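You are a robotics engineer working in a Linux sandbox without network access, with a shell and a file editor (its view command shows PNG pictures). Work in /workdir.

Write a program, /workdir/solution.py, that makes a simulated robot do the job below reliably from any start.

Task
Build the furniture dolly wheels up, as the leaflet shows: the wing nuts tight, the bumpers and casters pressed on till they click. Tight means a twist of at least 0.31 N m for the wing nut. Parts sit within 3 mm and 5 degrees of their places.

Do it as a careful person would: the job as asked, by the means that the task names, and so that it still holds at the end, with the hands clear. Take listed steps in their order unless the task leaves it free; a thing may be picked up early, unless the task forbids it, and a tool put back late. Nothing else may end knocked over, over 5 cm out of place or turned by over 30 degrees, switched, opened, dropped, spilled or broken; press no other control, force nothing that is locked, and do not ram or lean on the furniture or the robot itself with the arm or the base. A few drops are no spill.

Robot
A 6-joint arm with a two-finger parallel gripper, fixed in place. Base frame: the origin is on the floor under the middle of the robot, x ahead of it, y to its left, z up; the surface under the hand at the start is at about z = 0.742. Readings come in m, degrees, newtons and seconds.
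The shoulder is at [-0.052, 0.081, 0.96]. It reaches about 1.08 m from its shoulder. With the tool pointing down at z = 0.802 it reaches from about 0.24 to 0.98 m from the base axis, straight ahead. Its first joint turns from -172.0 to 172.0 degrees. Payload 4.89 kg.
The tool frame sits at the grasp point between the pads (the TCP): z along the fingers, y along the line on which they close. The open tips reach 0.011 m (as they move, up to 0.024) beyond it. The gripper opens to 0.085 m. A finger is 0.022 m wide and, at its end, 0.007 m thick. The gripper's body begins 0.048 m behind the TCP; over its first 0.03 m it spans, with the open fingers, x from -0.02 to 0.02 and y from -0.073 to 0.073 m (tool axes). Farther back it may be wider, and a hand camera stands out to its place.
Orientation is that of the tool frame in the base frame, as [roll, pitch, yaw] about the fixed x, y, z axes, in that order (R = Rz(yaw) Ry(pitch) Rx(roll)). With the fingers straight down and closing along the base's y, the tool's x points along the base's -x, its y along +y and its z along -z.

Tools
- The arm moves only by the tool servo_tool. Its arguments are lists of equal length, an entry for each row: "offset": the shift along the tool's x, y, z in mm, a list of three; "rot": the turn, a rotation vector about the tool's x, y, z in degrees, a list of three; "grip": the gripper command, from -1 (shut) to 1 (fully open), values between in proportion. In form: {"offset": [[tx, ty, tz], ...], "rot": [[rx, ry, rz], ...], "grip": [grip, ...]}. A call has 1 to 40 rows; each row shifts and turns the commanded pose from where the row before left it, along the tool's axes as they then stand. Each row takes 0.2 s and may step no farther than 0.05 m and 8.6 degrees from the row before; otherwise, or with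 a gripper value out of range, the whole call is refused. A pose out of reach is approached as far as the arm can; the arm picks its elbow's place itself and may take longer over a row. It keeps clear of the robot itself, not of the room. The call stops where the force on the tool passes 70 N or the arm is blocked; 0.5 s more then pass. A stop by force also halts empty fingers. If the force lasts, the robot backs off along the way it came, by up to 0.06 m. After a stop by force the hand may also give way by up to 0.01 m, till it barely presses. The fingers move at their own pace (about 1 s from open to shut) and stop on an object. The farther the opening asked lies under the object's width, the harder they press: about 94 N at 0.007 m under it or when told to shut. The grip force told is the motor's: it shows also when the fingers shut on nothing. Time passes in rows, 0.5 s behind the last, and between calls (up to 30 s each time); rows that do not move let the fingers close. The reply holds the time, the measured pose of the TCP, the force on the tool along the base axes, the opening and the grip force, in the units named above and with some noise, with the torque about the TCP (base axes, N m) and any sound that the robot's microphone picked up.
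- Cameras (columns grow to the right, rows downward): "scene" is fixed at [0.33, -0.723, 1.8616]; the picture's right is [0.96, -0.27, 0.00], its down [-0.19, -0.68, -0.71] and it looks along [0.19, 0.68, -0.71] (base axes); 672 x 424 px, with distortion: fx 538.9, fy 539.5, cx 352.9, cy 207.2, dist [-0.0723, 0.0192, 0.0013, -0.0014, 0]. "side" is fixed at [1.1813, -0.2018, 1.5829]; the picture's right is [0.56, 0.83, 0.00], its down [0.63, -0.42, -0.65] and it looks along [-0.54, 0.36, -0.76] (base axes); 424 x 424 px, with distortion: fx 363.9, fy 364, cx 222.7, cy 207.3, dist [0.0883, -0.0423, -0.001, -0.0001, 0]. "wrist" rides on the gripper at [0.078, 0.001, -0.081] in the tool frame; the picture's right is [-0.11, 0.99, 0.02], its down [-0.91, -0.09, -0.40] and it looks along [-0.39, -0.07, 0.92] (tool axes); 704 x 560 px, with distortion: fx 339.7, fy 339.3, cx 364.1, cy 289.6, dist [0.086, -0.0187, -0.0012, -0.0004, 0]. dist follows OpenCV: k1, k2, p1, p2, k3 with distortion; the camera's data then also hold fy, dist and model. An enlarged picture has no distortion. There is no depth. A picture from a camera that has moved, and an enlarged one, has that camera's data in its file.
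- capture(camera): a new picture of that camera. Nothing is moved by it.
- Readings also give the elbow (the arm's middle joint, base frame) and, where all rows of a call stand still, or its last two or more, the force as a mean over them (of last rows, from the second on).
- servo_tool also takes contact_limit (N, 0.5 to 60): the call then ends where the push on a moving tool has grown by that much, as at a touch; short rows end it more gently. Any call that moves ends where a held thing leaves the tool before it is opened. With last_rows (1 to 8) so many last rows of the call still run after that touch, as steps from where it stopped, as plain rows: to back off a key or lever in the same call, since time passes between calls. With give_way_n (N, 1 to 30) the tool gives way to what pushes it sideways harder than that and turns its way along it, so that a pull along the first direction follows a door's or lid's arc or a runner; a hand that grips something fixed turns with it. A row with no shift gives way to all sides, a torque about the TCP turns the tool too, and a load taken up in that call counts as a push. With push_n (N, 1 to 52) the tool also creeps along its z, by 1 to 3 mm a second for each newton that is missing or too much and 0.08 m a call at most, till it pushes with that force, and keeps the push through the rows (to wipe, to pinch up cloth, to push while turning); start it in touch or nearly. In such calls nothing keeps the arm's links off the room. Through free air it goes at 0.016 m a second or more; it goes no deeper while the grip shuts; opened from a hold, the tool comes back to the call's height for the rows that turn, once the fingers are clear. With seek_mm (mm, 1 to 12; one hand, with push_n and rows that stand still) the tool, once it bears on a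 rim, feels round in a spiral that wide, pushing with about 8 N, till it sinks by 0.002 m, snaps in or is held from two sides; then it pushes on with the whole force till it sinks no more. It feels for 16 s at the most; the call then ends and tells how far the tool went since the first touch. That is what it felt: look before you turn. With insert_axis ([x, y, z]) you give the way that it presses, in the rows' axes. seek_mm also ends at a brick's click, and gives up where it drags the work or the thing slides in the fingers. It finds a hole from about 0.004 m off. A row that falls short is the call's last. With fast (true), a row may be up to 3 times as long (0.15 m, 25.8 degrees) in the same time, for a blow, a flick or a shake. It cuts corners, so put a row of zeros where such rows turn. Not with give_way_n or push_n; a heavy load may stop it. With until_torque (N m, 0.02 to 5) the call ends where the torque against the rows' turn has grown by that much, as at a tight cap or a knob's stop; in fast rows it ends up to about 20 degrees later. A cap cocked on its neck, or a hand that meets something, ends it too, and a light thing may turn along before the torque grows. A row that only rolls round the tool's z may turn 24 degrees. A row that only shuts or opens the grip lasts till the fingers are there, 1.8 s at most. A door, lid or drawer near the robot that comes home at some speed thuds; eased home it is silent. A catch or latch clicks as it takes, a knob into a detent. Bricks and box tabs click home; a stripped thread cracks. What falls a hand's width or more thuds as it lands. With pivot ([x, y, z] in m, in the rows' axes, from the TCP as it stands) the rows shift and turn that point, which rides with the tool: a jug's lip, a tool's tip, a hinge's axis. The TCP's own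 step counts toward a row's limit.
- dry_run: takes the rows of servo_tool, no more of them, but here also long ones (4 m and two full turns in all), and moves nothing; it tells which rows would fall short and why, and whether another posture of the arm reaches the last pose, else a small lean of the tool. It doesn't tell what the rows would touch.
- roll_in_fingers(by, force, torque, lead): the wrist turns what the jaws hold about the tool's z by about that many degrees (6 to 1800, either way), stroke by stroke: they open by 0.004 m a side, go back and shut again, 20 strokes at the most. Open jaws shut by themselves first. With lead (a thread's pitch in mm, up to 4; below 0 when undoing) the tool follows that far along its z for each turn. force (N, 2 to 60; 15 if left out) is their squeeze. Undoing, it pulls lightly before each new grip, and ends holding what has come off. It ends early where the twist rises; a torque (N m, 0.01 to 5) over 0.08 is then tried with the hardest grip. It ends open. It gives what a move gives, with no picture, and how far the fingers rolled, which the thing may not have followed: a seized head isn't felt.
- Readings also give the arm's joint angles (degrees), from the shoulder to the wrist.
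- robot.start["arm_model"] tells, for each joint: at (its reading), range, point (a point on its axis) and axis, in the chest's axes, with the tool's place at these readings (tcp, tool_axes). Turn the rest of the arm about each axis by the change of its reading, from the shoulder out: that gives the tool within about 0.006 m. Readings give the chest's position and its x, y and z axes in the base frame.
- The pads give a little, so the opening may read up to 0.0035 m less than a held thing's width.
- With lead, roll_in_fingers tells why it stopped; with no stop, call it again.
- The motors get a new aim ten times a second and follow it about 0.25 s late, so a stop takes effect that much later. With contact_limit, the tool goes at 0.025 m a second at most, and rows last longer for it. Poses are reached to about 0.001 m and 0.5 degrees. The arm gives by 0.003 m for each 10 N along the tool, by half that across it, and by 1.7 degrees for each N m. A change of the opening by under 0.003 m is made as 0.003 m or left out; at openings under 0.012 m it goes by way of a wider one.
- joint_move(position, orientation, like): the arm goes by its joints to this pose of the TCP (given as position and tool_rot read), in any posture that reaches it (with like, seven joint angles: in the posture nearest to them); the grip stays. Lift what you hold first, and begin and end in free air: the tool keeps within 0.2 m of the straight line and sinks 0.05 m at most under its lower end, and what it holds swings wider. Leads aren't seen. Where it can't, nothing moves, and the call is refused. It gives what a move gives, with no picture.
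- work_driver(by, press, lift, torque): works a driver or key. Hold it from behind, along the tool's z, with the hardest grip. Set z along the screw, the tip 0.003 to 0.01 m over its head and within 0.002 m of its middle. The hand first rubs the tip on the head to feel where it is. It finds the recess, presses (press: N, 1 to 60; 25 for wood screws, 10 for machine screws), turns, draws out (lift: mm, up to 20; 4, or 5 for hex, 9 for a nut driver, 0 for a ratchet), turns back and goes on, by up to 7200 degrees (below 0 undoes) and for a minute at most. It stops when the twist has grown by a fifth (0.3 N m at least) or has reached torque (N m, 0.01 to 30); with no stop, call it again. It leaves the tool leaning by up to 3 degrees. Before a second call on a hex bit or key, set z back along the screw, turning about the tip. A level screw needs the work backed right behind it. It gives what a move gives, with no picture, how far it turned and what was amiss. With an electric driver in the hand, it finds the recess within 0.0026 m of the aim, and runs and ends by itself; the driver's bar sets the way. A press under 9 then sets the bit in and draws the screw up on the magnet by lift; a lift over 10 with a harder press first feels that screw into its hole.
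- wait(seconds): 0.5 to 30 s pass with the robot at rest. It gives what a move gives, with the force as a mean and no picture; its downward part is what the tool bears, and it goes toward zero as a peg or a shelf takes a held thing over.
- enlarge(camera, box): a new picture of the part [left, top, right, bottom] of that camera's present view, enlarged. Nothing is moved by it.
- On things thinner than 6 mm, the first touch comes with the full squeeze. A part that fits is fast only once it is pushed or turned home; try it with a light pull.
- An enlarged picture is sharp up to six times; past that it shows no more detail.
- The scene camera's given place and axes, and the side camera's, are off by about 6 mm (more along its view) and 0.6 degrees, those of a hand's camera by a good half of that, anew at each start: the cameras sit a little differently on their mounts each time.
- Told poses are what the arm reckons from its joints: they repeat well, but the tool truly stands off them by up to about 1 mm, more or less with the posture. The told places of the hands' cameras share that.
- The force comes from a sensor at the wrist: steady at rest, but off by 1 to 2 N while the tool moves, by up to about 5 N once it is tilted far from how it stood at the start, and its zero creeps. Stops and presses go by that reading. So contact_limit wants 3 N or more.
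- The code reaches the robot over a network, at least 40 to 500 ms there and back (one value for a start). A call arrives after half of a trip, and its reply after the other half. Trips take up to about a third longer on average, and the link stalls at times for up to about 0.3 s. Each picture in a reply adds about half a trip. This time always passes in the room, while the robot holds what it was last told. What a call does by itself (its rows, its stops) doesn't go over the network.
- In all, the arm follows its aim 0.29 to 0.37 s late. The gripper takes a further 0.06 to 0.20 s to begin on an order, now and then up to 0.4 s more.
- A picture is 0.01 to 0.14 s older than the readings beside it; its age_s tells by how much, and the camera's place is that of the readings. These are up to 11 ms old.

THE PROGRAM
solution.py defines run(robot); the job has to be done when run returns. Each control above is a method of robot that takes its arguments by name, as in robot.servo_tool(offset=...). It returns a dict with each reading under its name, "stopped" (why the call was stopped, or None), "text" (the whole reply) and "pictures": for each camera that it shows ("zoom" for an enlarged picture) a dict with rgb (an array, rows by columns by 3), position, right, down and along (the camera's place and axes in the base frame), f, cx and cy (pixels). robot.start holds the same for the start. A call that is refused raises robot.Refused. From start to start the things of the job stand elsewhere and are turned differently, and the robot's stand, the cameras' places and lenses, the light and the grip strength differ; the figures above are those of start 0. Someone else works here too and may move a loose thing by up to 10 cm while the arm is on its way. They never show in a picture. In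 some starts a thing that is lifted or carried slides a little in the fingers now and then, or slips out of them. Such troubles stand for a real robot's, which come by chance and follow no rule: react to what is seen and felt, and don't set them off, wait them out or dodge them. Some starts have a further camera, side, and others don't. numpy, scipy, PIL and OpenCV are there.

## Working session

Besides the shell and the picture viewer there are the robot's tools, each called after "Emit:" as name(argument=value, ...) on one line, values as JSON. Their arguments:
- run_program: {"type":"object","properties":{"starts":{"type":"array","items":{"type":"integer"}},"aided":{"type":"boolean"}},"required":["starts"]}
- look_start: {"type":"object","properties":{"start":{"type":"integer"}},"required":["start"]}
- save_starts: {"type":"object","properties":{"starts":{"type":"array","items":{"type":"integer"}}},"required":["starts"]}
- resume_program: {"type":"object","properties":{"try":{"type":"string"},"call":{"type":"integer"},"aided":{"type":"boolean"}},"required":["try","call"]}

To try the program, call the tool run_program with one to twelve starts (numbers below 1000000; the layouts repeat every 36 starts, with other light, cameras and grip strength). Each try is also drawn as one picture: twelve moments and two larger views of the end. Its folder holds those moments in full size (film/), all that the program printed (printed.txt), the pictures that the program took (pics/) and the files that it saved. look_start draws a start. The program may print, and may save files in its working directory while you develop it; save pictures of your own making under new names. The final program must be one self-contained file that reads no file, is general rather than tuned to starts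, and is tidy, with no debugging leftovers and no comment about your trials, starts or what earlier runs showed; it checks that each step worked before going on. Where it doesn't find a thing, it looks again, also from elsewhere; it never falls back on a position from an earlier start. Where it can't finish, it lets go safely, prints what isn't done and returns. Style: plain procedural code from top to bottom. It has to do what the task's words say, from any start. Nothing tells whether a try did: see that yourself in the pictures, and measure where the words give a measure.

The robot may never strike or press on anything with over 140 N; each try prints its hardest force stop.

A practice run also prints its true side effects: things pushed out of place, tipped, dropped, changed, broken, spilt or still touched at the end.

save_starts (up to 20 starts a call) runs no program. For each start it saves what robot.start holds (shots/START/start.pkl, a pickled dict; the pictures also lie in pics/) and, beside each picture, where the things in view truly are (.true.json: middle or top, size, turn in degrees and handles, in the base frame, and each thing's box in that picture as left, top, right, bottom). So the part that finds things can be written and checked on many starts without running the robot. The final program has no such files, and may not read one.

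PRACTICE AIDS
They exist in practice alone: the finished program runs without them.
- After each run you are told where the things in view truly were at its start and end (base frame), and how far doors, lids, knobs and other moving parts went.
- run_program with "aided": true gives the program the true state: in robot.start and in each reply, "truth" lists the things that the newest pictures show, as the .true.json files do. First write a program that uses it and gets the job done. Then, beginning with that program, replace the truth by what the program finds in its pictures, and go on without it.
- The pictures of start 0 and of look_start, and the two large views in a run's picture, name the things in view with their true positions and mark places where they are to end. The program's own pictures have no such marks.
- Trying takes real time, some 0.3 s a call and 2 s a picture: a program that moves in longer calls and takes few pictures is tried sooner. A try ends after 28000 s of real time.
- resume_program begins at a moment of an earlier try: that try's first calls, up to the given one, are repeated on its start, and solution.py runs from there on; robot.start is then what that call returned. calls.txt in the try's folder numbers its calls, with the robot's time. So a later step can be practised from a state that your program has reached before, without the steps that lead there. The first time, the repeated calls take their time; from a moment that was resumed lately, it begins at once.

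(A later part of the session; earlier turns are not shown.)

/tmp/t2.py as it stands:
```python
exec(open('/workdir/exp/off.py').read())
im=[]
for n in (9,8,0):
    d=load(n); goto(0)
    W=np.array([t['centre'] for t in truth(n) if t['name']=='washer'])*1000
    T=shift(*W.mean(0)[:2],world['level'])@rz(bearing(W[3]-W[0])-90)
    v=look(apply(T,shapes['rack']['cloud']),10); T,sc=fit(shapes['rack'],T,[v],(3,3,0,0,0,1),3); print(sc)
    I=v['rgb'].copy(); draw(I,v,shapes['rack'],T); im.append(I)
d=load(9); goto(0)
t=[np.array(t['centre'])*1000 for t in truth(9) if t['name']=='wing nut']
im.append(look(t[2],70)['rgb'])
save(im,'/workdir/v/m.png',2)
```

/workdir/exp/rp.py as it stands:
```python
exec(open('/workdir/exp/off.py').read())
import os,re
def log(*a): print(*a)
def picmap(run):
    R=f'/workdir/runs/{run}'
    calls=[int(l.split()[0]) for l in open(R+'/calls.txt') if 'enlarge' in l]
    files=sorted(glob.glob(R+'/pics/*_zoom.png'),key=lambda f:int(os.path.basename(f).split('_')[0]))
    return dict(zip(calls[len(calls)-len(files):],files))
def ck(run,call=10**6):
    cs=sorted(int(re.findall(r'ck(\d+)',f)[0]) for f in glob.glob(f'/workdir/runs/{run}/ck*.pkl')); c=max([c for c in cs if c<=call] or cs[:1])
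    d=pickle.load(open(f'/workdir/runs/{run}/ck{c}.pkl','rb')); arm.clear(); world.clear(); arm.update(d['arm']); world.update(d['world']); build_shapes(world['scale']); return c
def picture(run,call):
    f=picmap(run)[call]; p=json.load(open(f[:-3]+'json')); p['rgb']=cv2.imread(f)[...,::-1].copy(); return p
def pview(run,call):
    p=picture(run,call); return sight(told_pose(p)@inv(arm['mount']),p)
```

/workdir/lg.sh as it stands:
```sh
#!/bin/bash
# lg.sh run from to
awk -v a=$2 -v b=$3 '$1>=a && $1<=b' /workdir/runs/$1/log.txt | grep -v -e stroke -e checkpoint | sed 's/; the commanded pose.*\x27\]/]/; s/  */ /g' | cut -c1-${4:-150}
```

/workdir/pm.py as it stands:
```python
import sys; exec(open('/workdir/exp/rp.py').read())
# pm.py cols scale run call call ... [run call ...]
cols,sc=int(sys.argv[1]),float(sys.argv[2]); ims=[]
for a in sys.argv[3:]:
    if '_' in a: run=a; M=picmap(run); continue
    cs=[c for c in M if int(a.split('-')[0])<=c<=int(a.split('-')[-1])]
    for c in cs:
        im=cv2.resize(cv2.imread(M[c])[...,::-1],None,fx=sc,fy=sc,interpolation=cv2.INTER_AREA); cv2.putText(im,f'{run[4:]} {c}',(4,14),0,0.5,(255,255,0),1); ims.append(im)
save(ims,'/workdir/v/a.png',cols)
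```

View /workdir/v/a.png

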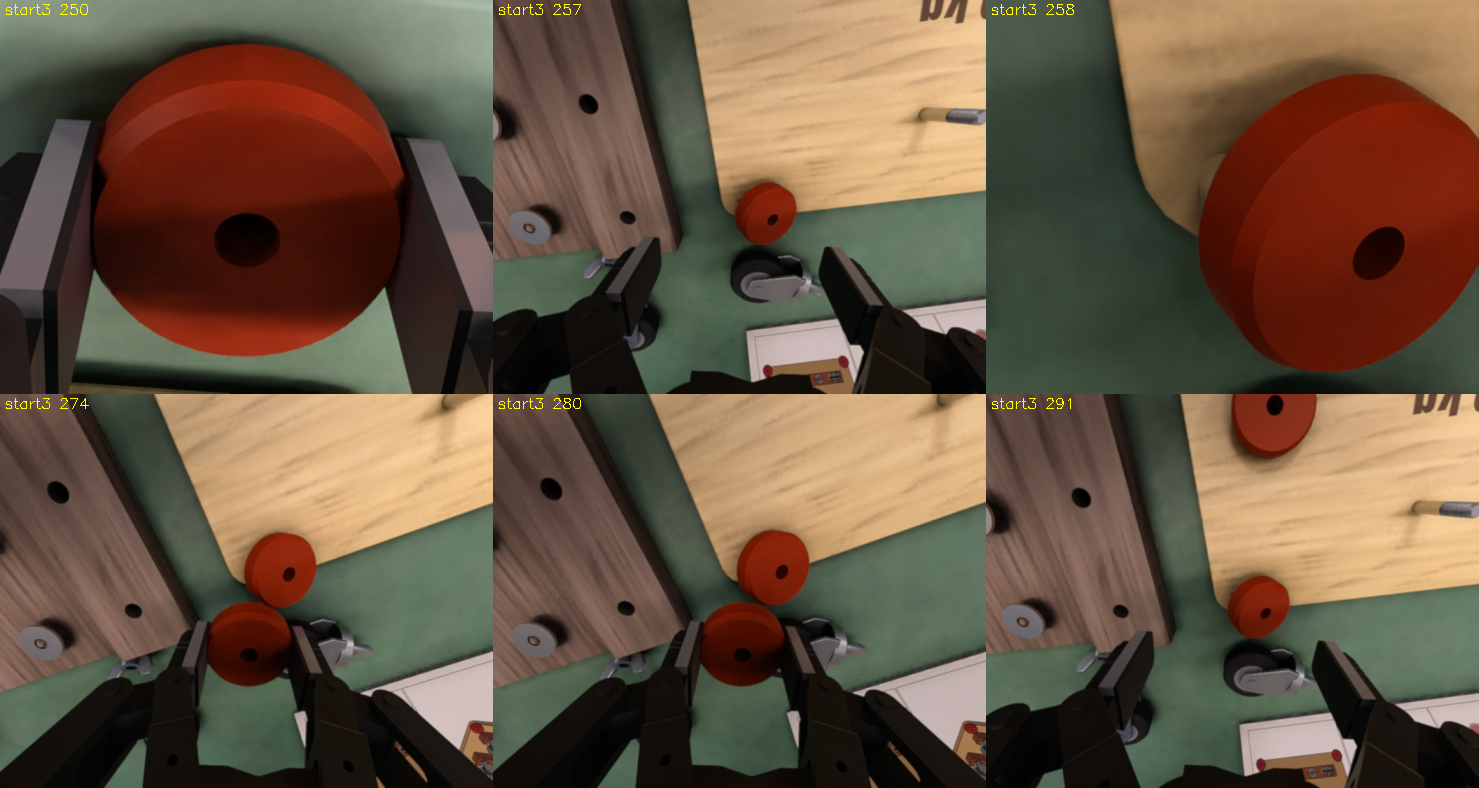

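```bash
cd /workdir && ./lg.sh 016_start1 785 960 150 | head -40; echo; ./lg.sh 016_start1 0 250 150 | grep caster; echo; ./lg.sh 016_start12 780 830 150 | head -50
```

```text
785 1505s on seat caster [-0.3 0.5 1.1] [0.1 0.3 6.6] 0.85
792 1524s press 22 [-3.3 -2.2 18.6] [ 0.5 -0. 0.1] 0
793 1526s ! ['heard: snap'] [562.3 463.6 833.2] [-3.8 -6.7 31.7]
793 1526s press 34 [-3.9 -4.9 30.8] [ 0.6 -0.3 -1. ] 1
799 1538s check deck [-0.1 -0.1 -0. ] -0.0 0.99
800 1538s on seat caster [-0.1 0.4 1. ] [ -0.1 -0.1 -79.7] 0.84
800 1538s plan caster [294. 261. 16.] 32.52 7.43 [ -2. -3. 22. -126.] [ 50. -66. -41. -16.]
803 1545s confirm caster [0.5 0.9 0.4] [0.3 0.4 0.3] 0.9
805 1547s confirm caster [-0.1 0.1 0. ] [ 0. 0. -0.] 0.9
807 1553s gripped caster 33.3 32.52 94.2 [ 0.1 0.3 -0.6]
808 1553s in hand [ 0.5 0.4 -0.3] [ -0.9 0.3 -10.6] [ 0.9 -0.5 0.4] [-0.5 0.2 -0.9] 0.64
811 1561s check grip [ 8.3 -0. -4.3] [ 2.7 6.3 -1. ] 0.68 32.9
812 1561s check deck [ 0.3 0.2 -0. ] -0.09 0.88
813 1561s marks [[-0.3, 0.3, 0.0, 1.0]]
814 1568s near [ 0.2 -0.4 2.4] [-0.4 -0.1 -0. ]
815 1569s slid on [ 0.2 -0.4 27.8] 21.34 27.98 [ 0.8 -2.8 10.8]
820 1579s check deck [-0.2 -0.5 -0. ] 0.08 1.0
821 1579s on seat caster [-5.4 -1.5 1.2] [ -1. 2. 149.9] 0.32
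821 1579s ## Trying again: the caster is not on its place.
831 1590s rack 0.99
874 1624s found caster [-121. -72.2 60.1] -0.06 0.62
874 1624s plan caster [-121. -72. 60.] 32.52 14.06 [ 26. -3. 11. -103.] [ 49. -79. -41. -7.]
877 1639s confirm caster [ 5.6 0.7 -0.1] [ 0.2 -0.2 -4.5] 0.5
877 1639s ## Trying again: the caster is not where it was seen.
887 1652s rack 1.0
930 1685s found caster [-120.7 -71.8 60.2] -0.06 0.64
930 1685s plan caster [-121. -72. 60.] 32.52 14.14 [ 26. -3. 11. -103.] [ 49. -79. -41. -7.]
933 1698s confirm caster [ 5.2 0.9 -0.4] [-0.3 -0.4 -4.6] 0.49
933 1698s ## Trying again: the caster is not where it was seen.
943 1712s rack 1.0

38 64s found caster [ 267.2 -143.7 24.4] 1.0 0.92
39 64s found caster [270.1 -62.6 24.4] 1.0 0.88
53 64s found caster [ 152.7 -183.4 16.6] -0.03 0.97
65 64s found caster [293.6 259.9 16.4] -0.02 0.88

782 1404s check grip [-0.1 -0.1 0. ] [ 0.1 -0.1 0.1] 0.93 29.5
783 1404s check deck [ 0. 0.2 -0. ] 0.0 0.97
784 1404s marks [[-0.2, -0.1, 0.0, 0.99]]
785 1407s near [ 0.4 -0.2 0.3] [-0.1 0.1 -0.2]
786 1411s slid on [0.4 0. 1.4] 22.22 0.0 [ 0. -0.1 1.3]
788 1415s press 22 [-3. -3.6 18.4] [0.4 0. 1.5] 0
789 1417s press 34 [-4.1 -3.3 30.1] [ 0.4 -0.2 1.4] 0
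790 1419s ! ['heard: snap'] [479.7 597.9 834.9] [-4.1 -5.8 43.5]
790 1419s press 46 [-4.2 -5.7 41.8] [-0. -0.5 0.3] 1
796 1430s check deck [ 0.2 -0.2 -0. ] -0.02 1.0
797 1430s on seat caster [-0.2 0.2 1. ] [-0. -0.1 0.2] 0.83
797 1430s plan caster [290. 337. 17.] 33.87 4.77 [ 14. 23. 10. -90.] [ 67. -76. -54. -11.]
800 1438s confirm caster [ 0.2 -0.2 -0.1] [-0.2 0.1 -0.3] 0.91
802 1440s confirm caster [-0.2 0. 0. ] [0. 0. 0.1] 0.94
804 1446s gripped caster 34.0 33.87 50.1 [ 0.7 -0.2 -0.2]
805 1446s in hand [ 0.9 -0.9 0.7] [ 1.5 -1.2 -2.2] [-0. -0.1 0.1] [-0.1 -0. -0. ] 0.93
808 1454s check grip [-0.1 -0.1 0. ] [ 0. -0.2 0.1] 0.95 34.0
809 1454s check deck [0.5 0.1 0. ] 0.11 0.92
810 1454s marks [[0.1, 0.4, 0.0, 0.97]]
811 1457s near [-0.1 -0. -0.3] [ 0.2 -0. 0. ]
812 1460s slid on [-0.2 0.6 15.1] 22.22 16.3 [ 2.1 -3.6 -0.8]
817 1469s check deck [-0.6 -0.5 0. ] -0.08 1.0
818 1469s on seat caster [4.5 1.1 1.1] [ -1.5 0.7 -18.4] 0.39
818 1469s ## Trying again: the caster is not on its place.
828 1480s rack 0.93
```

```bash
cd /workdir && ./lg.sh 016_start9 0 200 150 | head -36;  ./lg.sh 016_start9 535 560 150; grep -n "##" runs/016_start9/log.txt | head; grep -h "left the tool" runs/01[4-6]*/log.txt | cut -c1-100
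```

```text
47 90s deck [596.2 469. 747.1] -51.23 102.74 [0.2 4.9 1.2] [ 0. -0.3 -0.3] 0.88
51 100s leaflet 0.24 [ 43. 275. 0.] -2.0
57 106s rack 0.87
62 106s found washer [ 328.2 -129. 20.5] 1.0 1.0
63 106s found washer [332.5 -47.7 20.5] 1.0 1.0
64 106s found washer [337.3 33.1 20.5] 1.0 0.95
65 106s found washer [342.3 116.5 20.5] 1.0 0.95
74 106s found nut [429. 130.5 8.2] 1.0 0.8
78 106s found nut [ 514. -181.4 -0. ] 1.0 0.86
80 106s found caster [253.2 228.3 17.1] -0.04 0.72
81 106s found nut [360.2 285.3 -0. ] 1.0 0.89
83 106s found caster [519.4 63. 17. ] -0.04 0.91
84 106s found nut [503.9 -83.8 -0. ] 1.0 0.9
102 143s found washer [342.7 116.5 20.5] 1.0 0.95
103 143s found batten [-256.3 -33.3 0. ] 1.0 0.96
108 143s found caster [ -42.7 -178.7 16.6] -0.03 0.91
112 143s found caster [ 66.4 210.6 17.1] -0.04 0.92
117 143s found bumper [-267. 181.7 -0. ] 1.0 0.95
133 174s found batten [-371.6 39.8 0. ] 1.0 0.97
138 174s found bumper [-388.6 -156.7 -0. ] 1.0 0.98
142 174s found bumper [-450.9 18.7 -0. ] 1.0 0.95
148 174s found bumper [-519. -132.7 -0. ] 1.0 0.94
148 174s plan bumper [-389. -157. -0.] 45.21 9.64 [65. -0. -0. 5.] [19. 0. 0. 0.]
151 191s confirm bumper [-0. -0.2 0. ] [0. 0. 0.1] 0.98
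153 193s confirm bumper [0.4 0.2 0. ] [ 0. -0. 0.2] 0.94
155 198s gripped bumper 42.9 45.21 77.2 [-0.4 0.5 0.4]
156 198s in hand [-0.4 0.2 0. ] [ 0. -0. -0.1] [-0.2 -0.4 0.5] [-0.3 0.1 -0.1] 0.94
159 206s check grip [-0. -0. 0.1] [ 0.1 0. -0. ] 0.94 42.9
160 206s check deck [-0.1 -0.1 0. ] -0.01 0.94
161 206s marks [[-0.0, -0.1, 0.0, 0.64]]
162 210s near [-0.4 0.4 -0.4] [ 0. -0.1 0.2]
163 213s slid on [0.2 0.4 1.2] 14.69 0.0 [0. 0. 1.]
168 220s check deck [0. 0.4 0. ] 0.07 0.86
169 220s on seat bumper [-0. 0.1 1. ] [ 0. -0. 0.1] 0.97
174 232s press 22 [-3.5 -1.3 15.7] [ 0.4 0.1 -0.2] 0
175 234s ! ['heard: snap'] [798.9 399.7 806.5] [-6.2 -3.5 28.7]
537 957s confirm nut [-0.8 -0.5 0. ] [-0. -0. 0.3] 0.96
539 959s confirm nut [0.1 0.5 0. ] [-0. -0. 0.1] 0.94
541 964s gripped nut 18.0 19.52 82.2 [0.1 0.3 0.5]
542 964s in hand [-0.2 -0.2 -0. ] [ 0. -0. -0.4] [-0.2 -0.5 0.4] [-0.1 -0.2 0.1] 0.97
543 967s aside [390. 0. 10.2]
544 969s ! ['stopped in row 4: the held thing left the tool] [946.1 207.8 841.6] [0.8 0.8 1.1]
544 969s ## Trying again: the nut slipped out of the fingers.
549 975s found nut [428.2 130.2 8.2] 1.0 0.93
549 975s plan nut [428. 130. 8.] 19.52 7.38 [ 2. 6. 11. -61.] False
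552 981s confirm nut [0.4 0.2 0. ] [ 0. -0. 0.9] 0.93
554 984s confirm nut [0.1 0. 0. ] [-0. -0. -0.5] 0.96
556 989s gripped nut 18.0 19.52 81.8 [ 0. -0.6 -0.5]
557 989s in hand [ 0.2 -0.3 0. ] [ 0. -0. -0.8] [-0.1 -0.7 0.5] [-0.4 -0.6 0.2] 0.98
558 991s aside [390. 0. 10.2]
247:544 969s ## Trying again: the nut slipped out of the fingers.
292:627 1162s ## Trying again: no nut is found that the hand can take.
297:628 1165s ## Trying again: no nut is found that the hand can take.
302:629 1166s ## Trying again: no nut is found that the hand can take.
307:630 1168s ## Trying again: no nut is found that the hand can take.
312:631 1169s ## Trying again: no nut is found that the hand can take.
317:632 1170s ## Trying again: no nut is found that the hand can take.
322:633 1171s ## Trying again: no nut is found that the hand can take.
327:634 1173s ## Trying again: no nut is found that the hand can take.
332:635 1174s ## Trying again: no nut is found that the hand can take.
846 1005s   ! ['stopped in row 3: the held thing left the tool; the commanded pose is now the measur
725 1400s   ! ['stopped in row 3: the held thing left the tool; the commanded pose is now the measur
252 194s   ! ['stopped in row 16: the held thing left the tool; the commanded pose is now the measur
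544 969s   ! ['stopped in row 4: the held thing left the tool; the commanded pose is now the measure
```

```bash
cd /workdir && python3 pm.py 4 0.6 016_start1 743 746 805 808 811 812 820 821 016_start12 808 809 817 818
```

```text
(no output)
```

View /workdir/v/a.png

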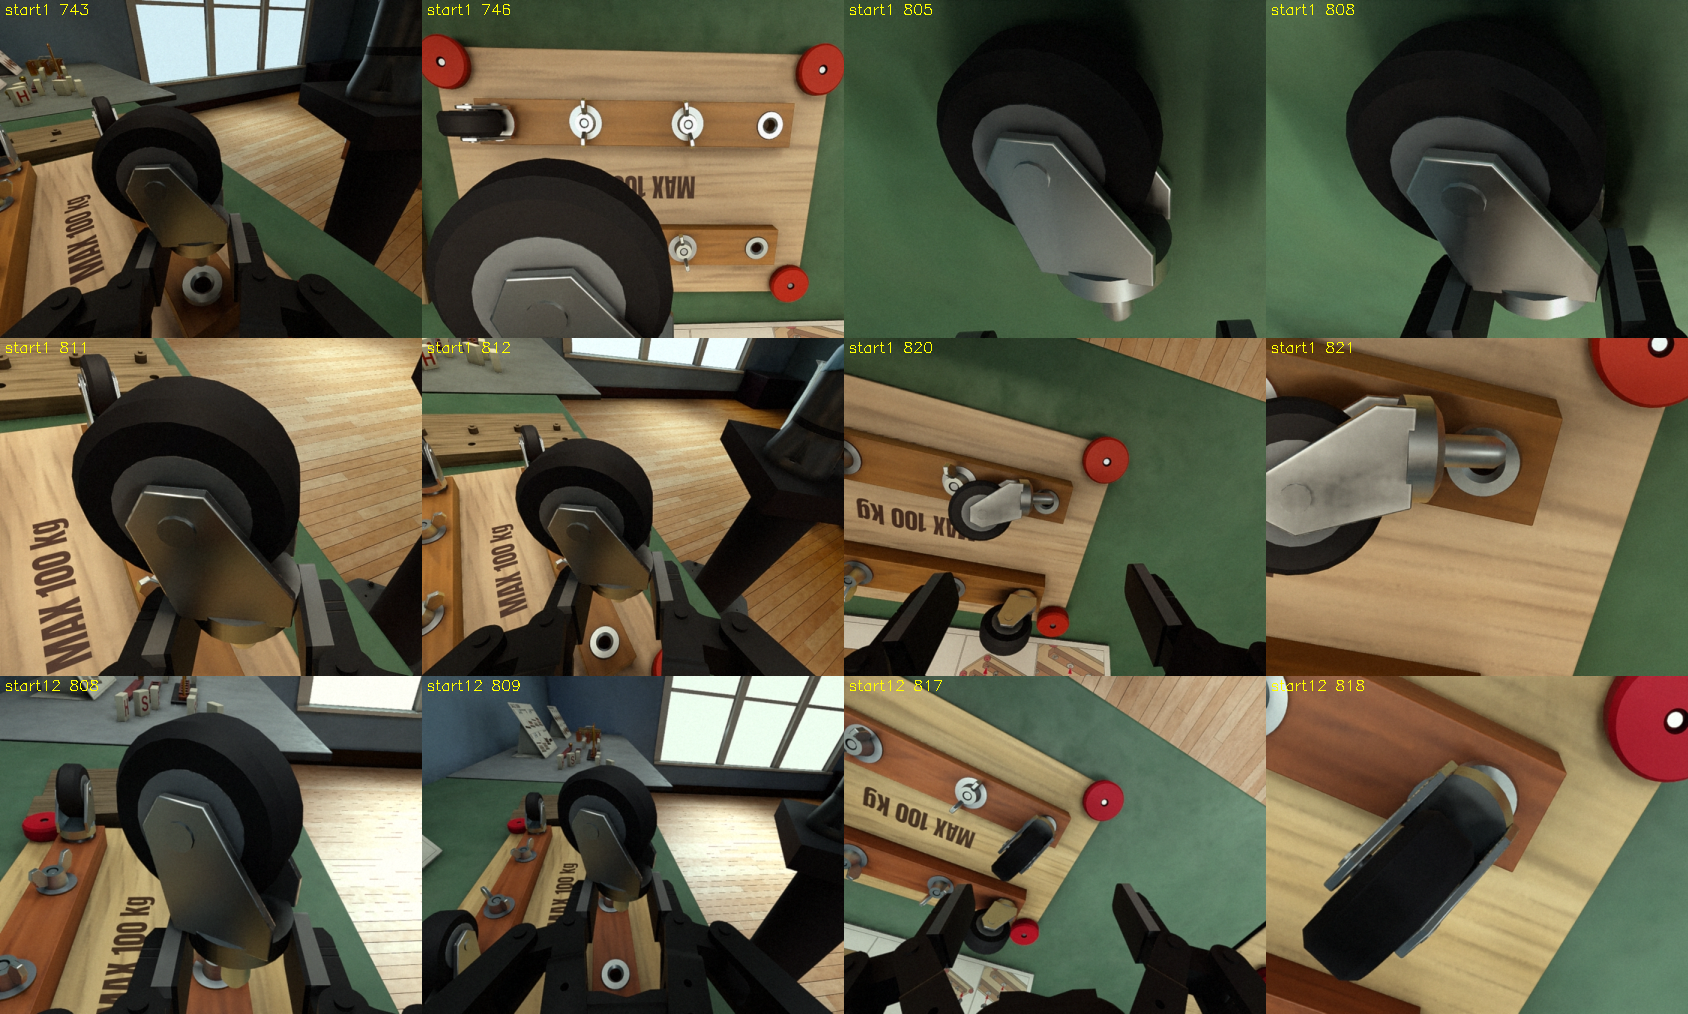

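```bash
cd /workdir && for r in runs/016_*; do grep -h -A12 "plan caster" $r/log.txt | grep -e "plan caster" -e "in hand" -e "slid on" -e "check grip" | sed 's/  */ /g' | awk -v r=${r#runs/016_} '/plan caster/{show=($0 !~ / 2[5-9]\.[0-9]+ [0-9.]+ \[/ && $0 !~ / 30\.[0-9]+ [0-9.]+ \[[-0-9. ]*-?0\. -?0\. /)} show{print r, $0}' | cut -c1-140 | head -16; done | head -90; cat exp/t2.py
```

```text
start1 716 1382s plan caster [ 153. -182. 17.] 32.52 10.82 [ -9. -7. 7. -119.] [ 49. -79. -41. -7.]
start1 724 1397s in hand [-0.4 -0.5 -0. ] [ 0.3 -0.5 0.4] [-0. -0.1 0.1] [-0.1 -0.1 -0. ] 0.98
start1 731 1412s plan caster [ 142. -193. 16.] 32.52 12.01 [ -8. -7. 7. -121.] [ 49. -79. -41. -7.]
start1 739 1427s in hand [-0.6 -0.5 0.2] [ 0.4 -0.2 0.7] [ 0. -0.2 0.3] [-0.4 -0.2 -0.1] 0.97
start1 742 1436s check grip [-0. -0. 0.] [-0.2 0. 0.1] 0.96 32.5
start1 764 1469s plan caster [-324. 35. 16.] 32.52 10.54 [47. 19. 3. -2.] [ 50. -56. -56. -29.]
start1 772 1482s in hand [ 0.2 -0.5 -0.1] [-0.4 -0.4 -1.2] [-0.2 -0.3 0.2] [-0.4 0.1 -0.1] 0.97
start1 775 1489s check grip [ 0. 0.1 -0. ] [-0.1 -0.1 -0.1] 0.95 32.5
start1 779 1496s slid on [ 0.5 -0.4 14.1] 21.34 14.69 [ 0.1 -1.1 -1.4]
start1 800 1538s plan caster [294. 261. 16.] 32.52 7.43 [ -2. -3. 22. -126.] [ 50. -66. -41. -16.]
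start1 808 1553s in hand [ 0.5 0.4 -0.3] [ -0.9 0.3 -10.6] [ 0.9 -0.5 0.4] [-0.5 0.2 -0.9] 0.64
start1 811 1561s check grip [ 8.3 -0. -4.3] [ 2.7 6.3 -1. ] 0.68 32.9
start1 815 1569s slid on [ 0.2 -0.4 27.8] 21.34 27.98 [ 0.8 -2.8 10.8]
start1 874 1624s plan caster [-121. -72. 60.] 32.52 14.06 [ 26. -3. 11. -103.] [ 49. -79. -41. -7.]
start1 930 1685s plan caster [-121. -72. 60.] 32.52 14.14 [ 26. -3. 11. -103.] [ 49. -79. -41. -7.]
start1 986 1744s plan caster [-120. -73. 60.] 32.52 13.85 [ 26. -3. 11. -104.] [ 49. -79. -41. -7.]
start10 689 1108s plan caster [ 199. -213. 16.] 32.17 11.89 [ 11. -7. -7. 151.] [ 66. -77. -50. -10.]
start10 697 1122s in hand [-0.1 0.5 0. ] [ 0. 0.2 -0.4] [0.2 0.1 0.2] [ 0.2 -0.2 -0. ] 0.96
start10 700 1132s check grip [-0.1 -0. -0. ] [-0.3 -0.2 0.1] 0.95 31.8
start10 704 1137s slid on [ 0.2 -0.1 12.2] 21.11 13.4 [-0.2 -2.2 -0.8]
start10 735 1183s plan caster [500. -40. 16.] 32.17 11.94 [ -9. -9. 3. -149.] [ 66. -77. -50. -10.]
start10 743 1196s in hand [0.6 0.9 0. ] [ 0.1 0.1 -0.6] [ 0.2 -0.1 0.2] [-0.2 -0.2 -0. ] 0.96
start10 746 1204s check grip [-0. 0.1 0. ] [-0.2 -0.1 -0.1] 0.95 31.8
start10 750 1209s slid on [ 0.2 0.5 12.9] 21.11 13.96 [ 0.8 -1.8 -1.2]
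start10 781 1255s plan caster [-58. 184. 17.] 32.17 10.4 [ 35. 14. 14. -37.] [ 63. -66. -41. -17.]
start10 789 1266s in hand [-0.5 0.5 -0. ] [-0.1 0.1 0.2] [-0.1 -0.2 0.2] [-0.2 0.1 0. ] 0.94
start10 792 1272s check grip [-0.1 -0.2 0.1] [ 0.1 -0.2 0.3] 0.96 32.6
start10 796 1277s slid on [-0.2 -0. 12.7] 21.11 14.08 [-0.5 -2.1 -0.4]
start11 674 1179s plan caster [524. 12. 17.] 32.71 13.28 [ -9. 0. 11. -91.] [ 65. -77. -53. -11.]
start11 682 1192s in hand [ 0.2 -0. 0.1] [ 0.1 0. -0.4] [-0.1 -0.2 0.2] [-0.3 0. -0. ] 0.96
start11 685 1200s check grip [-0. -0. -0.] [-0.1 -0. 0. ] 0.94 32.5
start11 689 1206s slid on [-0.1 -0. 12.8] 21.47 13.52 [-2.9 0.5 -1.1]
start11 719 1255s plan caster [-10. 202. 17.] 32.71 10.61 [ 39. 16. -13. 46.] [ 62. -65. -43. -18.]
start11 727 1268s in hand [-0. -0.4 -0. ] [ 0.1 0. -0.1] [-0.4 0.1 0.2] [-0.1 0.4 -0. ] 0.98
start11 730 1277s check grip [-0.1 -0.1 0. ] [-0.1 -0.1 0.3] 0.98 32.9
start11 734 1283s slid on [ 0.4 0.5 12.4] 21.47 14.14 [-3.8 -1.6 -2.1]
start11 764 1331s plan caster [263. 235. 17.] 32.71 6.6 [ 23. 7. -17. 126.] [ 66. -75. -58. -13.]
start11 772 1347s in hand [-0.5 0. 0.1] [-0.1 0.3 -0.1] [0. 0.3 0.3] [ 0.4 -0. 0. ] 0.97
start11 775 1357s check grip [-0. 0. -0.1] [-0.3 -0.2 -0. ] 0.95 33.3
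start11 779 1363s slid on [-0.7 -0.3 12.5] 21.47 13.76 [-3.5 -2.4 -2.2]
start12 658 1183s plan caster [ 195. -171. 18.] 33.87 1.3 [12. 19. -7. 24.] [ 15. -72. 9. 3.]
start12 666 1196s in hand [ 0.1 -0.3 -0.1] [-0.6 0. -0.3] [-0.1 0.1 0. ] [0.1 0.2 0. ] 0.96
start12 669 1203s check grip [-0. 0.1 -0. ] [ 0.1 -0.3 -0.2] 0.97 33.5
start12 673 1209s slid on [ 0.2 0.5 13.5] 22.22 14.51 [ 4.4 -0.5 -1.4]
start12 704 1259s plan caster [501. 37. 17.] 33.87 14.16 [ -3. -8. -7. 138.] [ 65. -78. -49. -9.]
start12 712 1276s in hand [-0.1 -0.2 0.1] [-0.1 -0.1 0.2] [0. 0. 0.1] [ 0.1 -0. -0. ] 0.93
start12 715 1287s check grip [-0.1 -0.1 0. ] [-0.3 -0.1 0.1] 0.95 33.5
start12 719 1293s slid on [-0.3 0.6 11.2] 22.22 11.88 [-0.5 -3.6 0.1]
start12 750 1346s plan caster [ 56. 205. 18.] 33.87 9.15 [ 33. 1. -11. 85.] [ 65. -78. -49. -9.]
start12 758 1360s in hand [ 0.2 0.4 -0.1] [-0.1 0.2 0.6] [-0. 0. 0.1] [ 0.2 0. -0. ] 0.96
start12 761 1369s check grip [-0.1 -0. 0.1] [-0.2 -0.1 0.1] 0.96 33.5
start12 765 1376s slid on [-0.3 0.5 12.8] 22.22 13.79 [ 0.4 -1.5 0.2]
start12 797 1430s plan caster [290. 337. 17.] 33.87 4.77 [ 14. 23. 10. -90.] [ 67. -76. -54. -11.]
start12 805 1446s in hand [ 0.9 -0.9 0.7] [ 1.5 -1.2 -2.2] [-0. -0.1 0.1] [-0.1 -0. -0. ] 0.93
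start12 808 1454s check grip [-0.1 -0.1 0. ] [ 0. -0.2 0.1] 0.95 34.0
start12 812 1460s slid on [-0.2 0.6 15.1] 22.22 16.3 [ 2.1 -3.6 -0.8]
start13 715 1182s plan caster [ 192. -173. 17.] 33.45 6.03 [-17. 17. -4. 71.] [ 46. -77. -53. -11.]
start13 723 1196s in hand [-0.6 -0.2 -0.2] [ 1. -2.6 0.7] [-0. 0.4 0.5] [ 0.6 -0.1 0.1] 0.95
start13 726 1205s check grip [ 0. 0.1 -0. ] [-0.4 0. -0. ] 0.95 33.1
start13 730 1211s slid on [ 0.3 -0.5 13.4] 21.95 14.66 [-1.5 -0.9 -3.6]
start13 750 1246s plan caster [ 71. 167. 17.] 33.45 7.85 [ 17. -15. -16. 105.] [ 47. -64. -46. -20.]
start13 758 1260s in hand [-0.9 1.7 0.6] [-2.2 5.3 -6. ] [-0.1 0.6 0.4] [ 0.6 1.1 -0.2] 0.96
start13 761 1269s check grip [-0. 0.1 0.1] [ 0.2 -0.3 -0.3] 0.95 33.5
start13 765 1274s slid on [ 0. 0.3 17.6] 21.95 18.74 [-1.1 -1. -3.2]
start4 779 1047s plan caster [107. 176. 17.] 32.14 13.09 [ 12. -7. 8. -130.] [ 49. -79. -43. -8.]
start4 787 1059s in hand [ 0.2 -0.2 0. ] [ 0. 0. -0.1] [ 0.1 -0.1 0.2] [-0.1 -0.2 -0. ] 0.93
start4 790 1066s check grip [-0.1 -0. 0.1] [ 0.1 -0.1 -0. ] 0.96 31.9
start4 794 1070s slid on [-0. 0.2 12.9] 21.09 13.81 [-3. 4.6 0.4]
start4 824 1110s plan caster [503. 6. 17.] 32.14 13.3 [-20. 1. 11. -85.] [ 49. -79. -43. -8.]
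start4 832 1120s in hand [ 0.4 0.1 -0. ] [-0.1 -0.2 -0.3] [-0.2 -0.2 0.2] [-0.2 0.1 0. ] 0.98
start4 835 1127s check grip [-0.1 -0.1 0. ] [-0.2 -0.1 0.1] 0.97 31.9
start4 839 1132s slid on [-0. -0. 13.] 21.09 13.73 [-1.8 2.2 0.2]
start4 869 1173s plan caster [249. 239. 17.] 32.14 13.31 [ 5. 8. 8. -44.] [ 49. -79. -43. -8.]
start4 877 1183s in hand [ 0.9 -0.9 -0. ] [ 0.2 0.5 -0.6] [-0.2 -0.1 0.2] [-0.1 0.1 0. ] 0.98
start4 880 1190s check grip [-0.1 -0.1 0.1] [-0.1 -0.1 0.1] 0.97 31.9
start4 884 1194s slid on [-0.3 0.7 13.4] 21.09 14.19 [-1.6 2.1 -0.3]
start4 914 1235s plan caster [513. 117. 17.] 32.14 12.01 [-14. 0. 10. -74.] [ 49. -79. -43. -8.]
start4 922 1247s in hand [ 0.4 -0.1 0. ] [ 0.1 -0.1 -0.2] [-0.2 -0.2 0.3] [-0.3 0.1 0. ] 0.97
start4 925 1254s check grip [-0.4 -0.1 -1.1] [ 3.4 -2.8 -0.4] 0.96 31.9
start4 929 1258s slid on [ 0.5 0.2 11.9] 21.09 12.91 [-1.5 2.8 -0.5]
exec(open('/workdir/exp/off.py').read())
def log(*a): pass
for n in sys.argv[1:]:
    d=pickle.load(open(f'/workdir/v/w{n}.pkl' if n.isdigit() else n,'rb')); arm.clear(); world.clear(); arm.update(d['arm']); world.update(d['world']); build_shapes(world['scale'])
    print('start',n)
    for kind in SEATS:
        for part in sorted([p for p in world['loose'] if p['kind']==kind],key=lambda p:(p['score']<SURE,p["T"][2, 2] < 0.98)):
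            seats=free_seats(kind)
            if not seats: break
            t=time.time(); plan=plan_move(part,seats[0]); t1=time.time()-t
            if plan is None: print(kind,at(inv(world['deck'])@part['T']),'NO PLAN'); continue
            G=part['T']@plan['grip']; arm['gap']=85; r1=route(arm['aim'],backed(G,HOVER),obstacles()); forget(part); r2=0
            S=seats[0] if plan['seat'] is None else plan['seat']
            if plan['seat'] is not None:
                arm['held']=dict(part,grip=inv(plan['grip'])); arm['gap']=plan['width']
                B=raised(world['deck']@S,ENTRY[kind]+20)@plan['grip']; r2=route(raised(G,22+21*(kind=='caster')),B,obstacles()); arm['held']=None; arm['aim']=raised(B,60)
            world['built'].append((kind,S))
            print(kind,at(inv(world['deck'])@part['T']).round(),'up%.1f'%part['T'][2,2],'cost %.1f room %.1f'%(plan['cost'],plan['room']),posture(G)[0].round(),'FETCH' if plan['seat'] is None else posture(world['deck']@S@plan['grip'])[0].round(),[r and round(max(T[2,3] for T in r)-world['level']) for r in (r1,r2)],'%.1f %.1f s'%(t1,time.time()-t-t1))
```

```bash
cd /workdir && grep -n "plan nut" runs/016_start5/log.txt | head -5; awk '/plan nut/{c++} c>=1' runs/016_start5/log.txt | grep -v -e stroke -e tighten -e confirm -e "check deck" -e near | sed 's/; the commanded pose.*\x27\]/]/; s/  */ /g' | cut -c1-140 | head -60
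```

```text
173:380 457s plan nut [ 427. -148.    8.] 19.46 7.4 [-16.   0.  -0.  18.] [39. -0. -0.  3.]
211:440 531s plan nut [ 553. -117.   -0.] 19.46 7.4 [-21.   0.   0.  30.] [39. -0. -0.  3.]
217:451 548s plan nut [ 495. -102.   -0.] 19.46 2.28 [-16.   0.   0.  17.] [39. -0. -0.  5.]
255:511 618s plan nut [-271.  -28.    0.] 19.46 7.4 [60.  0.  0. 22.] [38. -0. -0.  3.]
293:571 687s plan nut [-301.  -59.    0.] 19.46 7.4 [63. -0.  0.  3.] [38. -0. -0.  3.]
380 457s plan nut [ 427. -148. 8.] 19.46 7.4 [-16. 0. -0. 18.] [39. -0. -0. 3.]
387 470s gripped nut 18.4 19.46 96.9 [ 0.6 -0.3 -0.3]
388 470s in hand [-0.3 -0.2 0. ] [-0. -0. -1.1] [-0.3 0.4 0.6] [ 0.2 -0.4 -0.3] 0.96
391 476s check grip [ 0.5 -0.1 -0.4] [ 0.6 0.5 -0.4] 0.97 18.4
393 476s marks [[0.2, 0.2, 0.0, 0.98]]
395 481s slid on [0.2 0.1 9.4] 11.78 0.16 [-0.5 0.6 1. ]
398 483s check grip [ 0.6 -0.1 -0.5] [ 0.6 -0.7 -0.3] 0.97 18.4
400 483s marks [[0.3, 0.3, 0.0, 0.98]]
402 488s slid on [-0.4 -0.3 10.2] 11.78 1.02 [-0.2 0.6 0.9]
405 490s check grip [ 0.2 0. -0.2] [ 0.3 -1. -0.2] 0.99 18.4
407 490s marks [[0.2, 0.2, 0.0, 0.98]]
409 494s slid on [-0.1 -0. 12.8] 11.78 1.02 [1. 0.8 2.4]
412 496s check grip [-1. -0.1 1. ] [ 1. -3. 0.9] 0.77 17.7
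414 496s marks [[0.2, 0.2, 0.0, 0.99]]
416 502s slid on [ 0.4 -0.3 9.9] 11.78 0.87 [ 0.8 1.2 -1.8]
419 504s check grip [0.5 0.2 0.1] [-0.4 -0.9 -0.6] 0.66 17.3
421 504s marks [[0.2, 0.3, 0.0, 0.99]]
423 510s slid on [ 0. 0. 10.4] 11.78 0.87 [-1.3 -1.9 -3.5]
424 511s ## Trying again: the nut does not go on.
424 511s aside [-300. 60. 2.]
432 523s found nut [-299.9 60.9 0. ] 1.0 0.93
432 523s checkpoint real 573 cpu 24
436 527s on seat nut [ 0.2 -0.2 -1.9] [-0.1 -0.1 45.4] 0.33
436 527s ## Trying again: the nut is not on its place.
437 529s checkpoint real 577 cpu 24
440 531s plan nut [ 553. -117. -0.] 19.46 7.4 [-21. 0. 0. 30.] [39. -0. -0. 3.]
445 539s ## Trying again: the nut is not where it was seen.
447 545s checkpoint real 586 cpu 24
451 548s found nut [ 495.1 -101.8 -0. ] 1.0 0.97
451 548s plan nut [ 495. -102. -0.] 19.46 2.28 [-16. 0. 0. 17.] [39. -0. -0. 5.]
458 559s gripped nut 17.7 19.46 96.8 [-0.1 -0.4 -0.6]
459 559s in hand [-0.2 -0.5 0. ] [-0. -0. -0.5] [-0.5 0.4 0.8] [ 0. -0. 0.1] 0.96
462 566s check grip [ 0.2 -0.1 -0.3] [ 0.4 -0.1 -0. ] 0.99 17.7
464 566s marks [[0.1, 0.1, 0.0, 0.98]]
466 570s slid on [0.2 0.5 9.5] 11.78 0.0 [0.2 1.1 1.2]
469 572s check grip [ 0.8 0. -0.7] [ 0.1 -1.4 0.6] 0.99 17.3
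471 572s marks [[0.2, 0.2, 0.0, 0.98]]
473 577s slid on [-0.2 -0. 10.3] 11.78 1.02 [0.2 0.9 0.6]
476 579s check grip [ 0.3 0.1 -0.3] [-0.1 -0.7 0.6] 1.0 17.3
478 579s marks [[0.2, 0.2, 0.0, 0.98]]
480 583s slid on [ 0.7 -0.3 10.6] 11.78 1.02 [ 3.6 1.8 -1.1]
483 586s check grip [0.6 0.1 0. ] [-0.3 1.2 1.4] 1.0 17.3
485 586s marks [[0.2, 0.2, 0.0, 0.98]]
487 590s slid on [ 0.2 -0.3 10.4] 11.78 1.02 [0.6 1.3 1.1]
490 592s check grip [ 0.6 0.1 -0. ] [-0.3 -0.2 1.7] 1.0 17.3
492 592s marks [[0.2, 0.3, 0.0, 0.97]]
494 596s slid on [ 0. 0. 10.9] 11.78 1.02 [-0.8 0.1 -0.9]
495 598s ## Trying again: the nut does not go on.
495 598s aside [-270. -30. 2.]
503 610s found nut [-270.1 -28.6 0. ] 1.0 0.97
503 610s checkpoint real 669 cpu 26
507 614s on seat nut [ -0. 0. -11.] [-0.1 0. 10.8] 0.34
507 614s ## Trying again: the nut is not on its place.
508 615s checkpoint real 673 cpu 26
511 618s plan nut [-271. -28. 0.] 19.46 7.4 [60. 0. 0. 22.] [38. -0. -0. 3.]
518 629s gripped nut 18.4 19.46 97.0 [-0.2 -0.5 -0.2]
519 629s in hand [ 0.3 -0.2 -0. ] [ 0. -0. -0.4] [-0.6 -0.3 0.7] [ 0.3 0.4 -0.1] 0.98
522 633s check grip [ 0.2 -0.1 -0.2] [ 0.1 -0. 0.5] 0.98 18.4
524 633s marks [[0.2, 0.2, 0.0, 0.98]]
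526 638s slid on [0.1 0.1 9.5] 11.78 0.1 [-0.1 0.9 1. ]
```

```bash
cd /workdir && for r in runs/016_*; do echo -n "${r#runs/016_}: "; awk '/plan nut/{c=1} /plan caster/{c=0} c && /slid on/' $r/log.txt | sed 's/\[/ /g; s/\]/ /g' | awk '{printf "%.1f(%.1f) ", $8-$7, $12}' | cut -c1-200; echo; done; for r in runs/016_*; do echo -n "${r#runs/016_}: "; grep thread $r/log.txt | sed 's/\[/ /g; s/\]/ /g' | awk '{printf "%d:%.1f(%.1f,%.1f,%.1f) ", $4,$5,$6,$7,$8}' | cut -c1-200; echo; done;  for r in runs/016_*; do echo -n "${r#runs/016_}: "; grep "on seat nut" $r/log.txt | sed 's/\[/ /g; s/\]/ /g' | awk '{printf "%.1f(%.2f) ", $8,$12}' | cut -c1-200; echo; done
```

```text
start1: 3.7(0.4) 3.7(0.4) 3.0(0.9) 4.0(0.4) 

start10: 4.0(0.0) 4.0(0.6) 3.7(-2.7) 3.9(0.4) 

start11: 5.1(0.5) 5.3(0.4) 5.3(0.5) 5.3(0.2) 

start12: 4.8(0.9) 5.0(-0.2) 3.9(-0.9) 4.9(-0.1) 

start13: 4.7(-0.3) 4.9(0.8) 5.0(0.0) 4.7(0.6) 

start3: 
start4: 0.2(0.5) -0.1(0.6) -0.5(0.9) -0.3(0.2) 3.6(0.8) 0.2(1.1) 0.7(1.4) -1.3(1.5) 0.5(1.3) 2.1(-0.2) 4.9(1.0) 0.7(0.7) 0.5(0.9) -0.8(0.7) -0.8(0.9) 0.6(0.9) 4.8(0.5) 4.6(1.3) 

start5: 2.4(1.0) 1.6(0.9) -1.0(2.4) 1.9(-1.8) 1.4(-3.5) 2.3(1.2) 1.5(0.6) 1.2(-1.1) 1.4(1.1) 0.9(-0.9) 2.3(1.0) 2.2(-2.9) 2.1(1.3) 1.5(0.6) 1.8(1.0) 2.2(0.0) 1.6(1.6) 1.8(-2.5) 1.6(0.8) 1.2(1.1) 1.8(0.7) 1.6(

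start6: 
start7: 3.3(0.7) 3.8(0.9) 3.7(0.8) 3.9(1.0) 

start8: 
start9: 4.0(0.5) 5.1(0.6) 5.1(0.7) 

start1: 160:0.5(-3.3,-2.9,3.6) 161:0.5(0.5,-2.5,3.8) 170:0.6(-0.1,-0.6,3.4) 162:0.3(-4.3,-3.2,3.2) 

start10: 162:0.3(-3.6,-4.2,3.0) 163:0.5(-2.4,-3.3,3.1) 161:0.5(-0.2,-0.7,2.7) 161:0.2(-3.0,0.5,3.3) 

start11: 164:0.6(-5.5,-1.3,3.4) 164:0.4(0.0,-0.4,2.6) 163:0.6(-6.8,-1.4,3.1) 162:0.5(-3.6,-1.4,2.7) 

start12: 162:0.7(-3.5,-2.7,2.7) 161:0.4(-4.7,-2.2,3.4) 160:0.2(-3.2,0.7,-2.4) 162:0.6(-4.3,-2.2,2.9) 

start13: 169:0.6(0.0,-0.5,2.7) 163:0.7(-3.7,0.2,3.8) 168:0.6(-3.3,-0.1,3.2) 164:0.7(-3.4,0.5,3.3) 

start3: 
start4: 166:0.5(2.4,2.5,1.9) 165:0.5(-1.4,0.5,3.5) 162:0.6(-6.1,0.6,3.5) 165:0.4(-1.6,-0.3,3.5) 

start5: 
start6: 
start7: 160:0.4(0.2,-0.5,5.3) 166:0.8(-1.1,-3.8,3.5) 168:0.5(0.2,0.1,3.2) 166:0.5(-0.1,-0.2,3.4) 

start8: 
start9: 174:0.6(-1.0,2.5,3.4) 169:0.3(-1.5,-3.0,2.9) 165:0.5(-4.7,-2.5,3.3) 

start1: 8.3(0.94) 0.6(0.89) 8.2(0.96) 0.4(0.92) 8.4(0.94) 0.6(0.88) 8.0(0.95) 0.5(0.95) 

start10: 7.8(0.72) 0.6(0.92) 7.7(0.96) 0.5(0.96) 7.8(0.70) 0.7(0.88) 7.7(0.96) 0.5(0.95) 

start11: 6.7(0.95) 0.5(0.98) 6.6(0.96) 0.3(0.95) 6.6(0.96) 0.5(0.96) 6.3(0.97) 0.1(0.97) 

start12: 7.5(0.95) 0.6(0.97) 7.3(0.73) 0.5(0.92) 7.8(0.69) 0.4(0.94) 7.2(0.98) 0.3(0.96) 

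start13: 7.4(0.96) 0.5(0.71) 7.0(0.76) 0.2(0.95) 7.5(0.96) 0.6(0.71) 7.1(0.99) 0.3(0.97) 

start3: 
start4: 6.5(0.94) 0.5(0.69) -3.5(0.29) 6.4(0.96) 0.4(0.67) -1.2(0.33) 6.6(0.96) 0.4(0.96) 6.4(0.96) 0.3(0.70) 

start5: -1.9(0.33) -11.0(0.34) -11.0(0.33) -2.3(0.31) -13.1(0.34) -10.5(0.32) -13.1(0.36) -13.7(0.36) -3.2(0.26) -12.2(0.32) -2.0(0.32) 

start6: 
start7: 7.2(0.72) 0.6(0.95) 7.2(0.94) 0.7(0.96) 7.0(0.95) 0.5(0.94) 7.1(0.96) 0.2(0.96) 

start8: 
start9: 6.7(0.71) 0.1(0.95) 6.8(0.96) 0.3(0.73) 6.8(0.91) 0.2(0.89) 
```

```bash
cd /workdir && for r in runs/01[4-6]_*; do sed 's/\[/ /g; s/\]/ /g' $r/log.txt | awk -v r=${r#runs/} '/gripped/{k=$4} /check grip/{d=sqrt($5^2+$6^2+$7^2); a=sqrt($8^2+$9^2+$10^2); if((d>0.5||a>1.2) && r!~/start5/) print r,k,$1,$5,$6,$7,"|",$8,$9,$10,"|",$11,$12}'; done; for r in runs/016_*; do echo -n "${r#runs/016_}: $(grep -c stroke $r/log.txt) "; done
```

```text
014_start0 nut 755 0.5 0. -0.5 | -0.2 0.5 -1.1 | 0.97 18.2
014_start0 nut 901 0.6 -0. -0.5 | 0.4 0.7 -0.8 | 0.97 18.2
014_start2 nut 407 0.5 0. -0.4 | -0. 0.6 -0. | 0.96 19.6
014_start2 nut 467 0.4 0.1 -0.3 | -0.4 0.3 -0. | 0.97 19.2
014_start2 nut 528 0.2 -0.1 -0.2 | 0.3 0.1 1.3 | 0.96 19.2
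016_start1 nut 453 0.4 -0.1 -0.3 | 0.5 0.5 -0.4 | 0.99 18.5
016_start1 nut 534 0.5 -0. 0.7 | 0.2 0.3 0.3 | 0.98 17.8
016_start1 caster 811 8.3 -0. -4.3 | 2.7 6.3 -1. | 0.68 32.9
016_start10 batten 309 0.3 -0. -0.5 | 0.1 0.4 0. | 1.0 40.3
016_start10 nut 415 0.3 0.1 -0.4 | -0.4 -0.1 0.2 | 0.96 18.1
016_start10 nut 545 0.5 0. -0.5 | -0.2 0.5 0.7 | 0.98 17.8
016_start11 nut 420 0.4 0.1 -0.4 | -0.7 0.3 -0.8 | 0.98 18.5
016_start11 nut 542 0.4 -0. -0.4 | 0.1 0.6 -0.2 | 0.96 17.8
016_start12 nut 485 0.5 0.1 -0.5 | -0.6 0.3 0.3 | 0.98 19.2
016_start12 nut 545 0.7 0.1 -0.7 | -0.4 0.7 0.3 | 0.97 18.7
016_start12 nut 607 0.5 0. -0.5 | -0.3 0.4 -0.6 | 0.99 19.2
016_start13 nut 495 0.4 -0.1 -0.3 | 0.3 0.5 -0.9 | 0.99 18.7
016_start13 nut 554 0.3 -0.1 -0.3 | 0.5 0.3 -1.2 | 0.98 18.7
016_start4 batten 274 -0.5 0.1 0.2 | -0.2 0. -0. | 1.0 40.0
016_start4 washer 318 -0. 0. -1.1 | 0. -0.2 -0. | 1.0 29.3
016_start4 nut 402 1.2 -0. 0.9 | 0. 0.9 2.7 | 0.98 17.3
016_start4 nut 491 0.9 0. 0.8 | 0.1 0.7 2. | 0.99 17.5
016_start4 nut 611 0.7 0. -0.7 | -0. 0.6 -0.4 | 0.98 17.5
016_start4 nut 639 0.4 -0.1 1.1 | 0.2 0.8 -1.3 | 0.99 17.3
016_start4 nut 671 0.4 0. -0.4 | 0. 0.2 -0.4 | 0.98 18.0
016_start4 caster 901 -0.4 -0. 3.9 | 0. -0.9 -0. | 0.9 28.1
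016_start4 caster 925 -0.4 -0.1 -1.1 | 3.4 -2.8 -0.4 | 0.96 31.9
016_start7 nut 418 0.5 -0. -0.5 | -0. 0.5 0.5 | 0.97 16.3
016_start7 nut 483 0.4 -0. -0.4 | 0.2 0.2 1. | 0.99 16.3
016_start7 nut 547 0.4 0. -0.4 | -0.1 0.3 -0. | 0.97 16.3
016_start7 nut 612 0.4 -0.1 -0.5 | 0.3 0.2 -0.4 | 0.99 16.3
016_start9 batten 315 -0.4 0.1 4.1 | -0.3 0.2 -0.1 | 0.88 40.7
016_start9 washer 337 -0.2 0. -1.3 | -0.2 -0. 0. | 1.0 28.4
016_start9 nut 421 0.9 0.1 1.8 | -0.5 0.7 4.7 | 0.98 17.6
016_start9 nut 577 0.4 -0. -0.4 | 0. 0.5 0.1 | 0.99 18.5
start1: 48 start10: 46 start11: 39 start12: 42 start13: 43 start3: 0 start4: 40 start5: 0 start6: 0 start7: 48 start8: 0 start9: 33 
```

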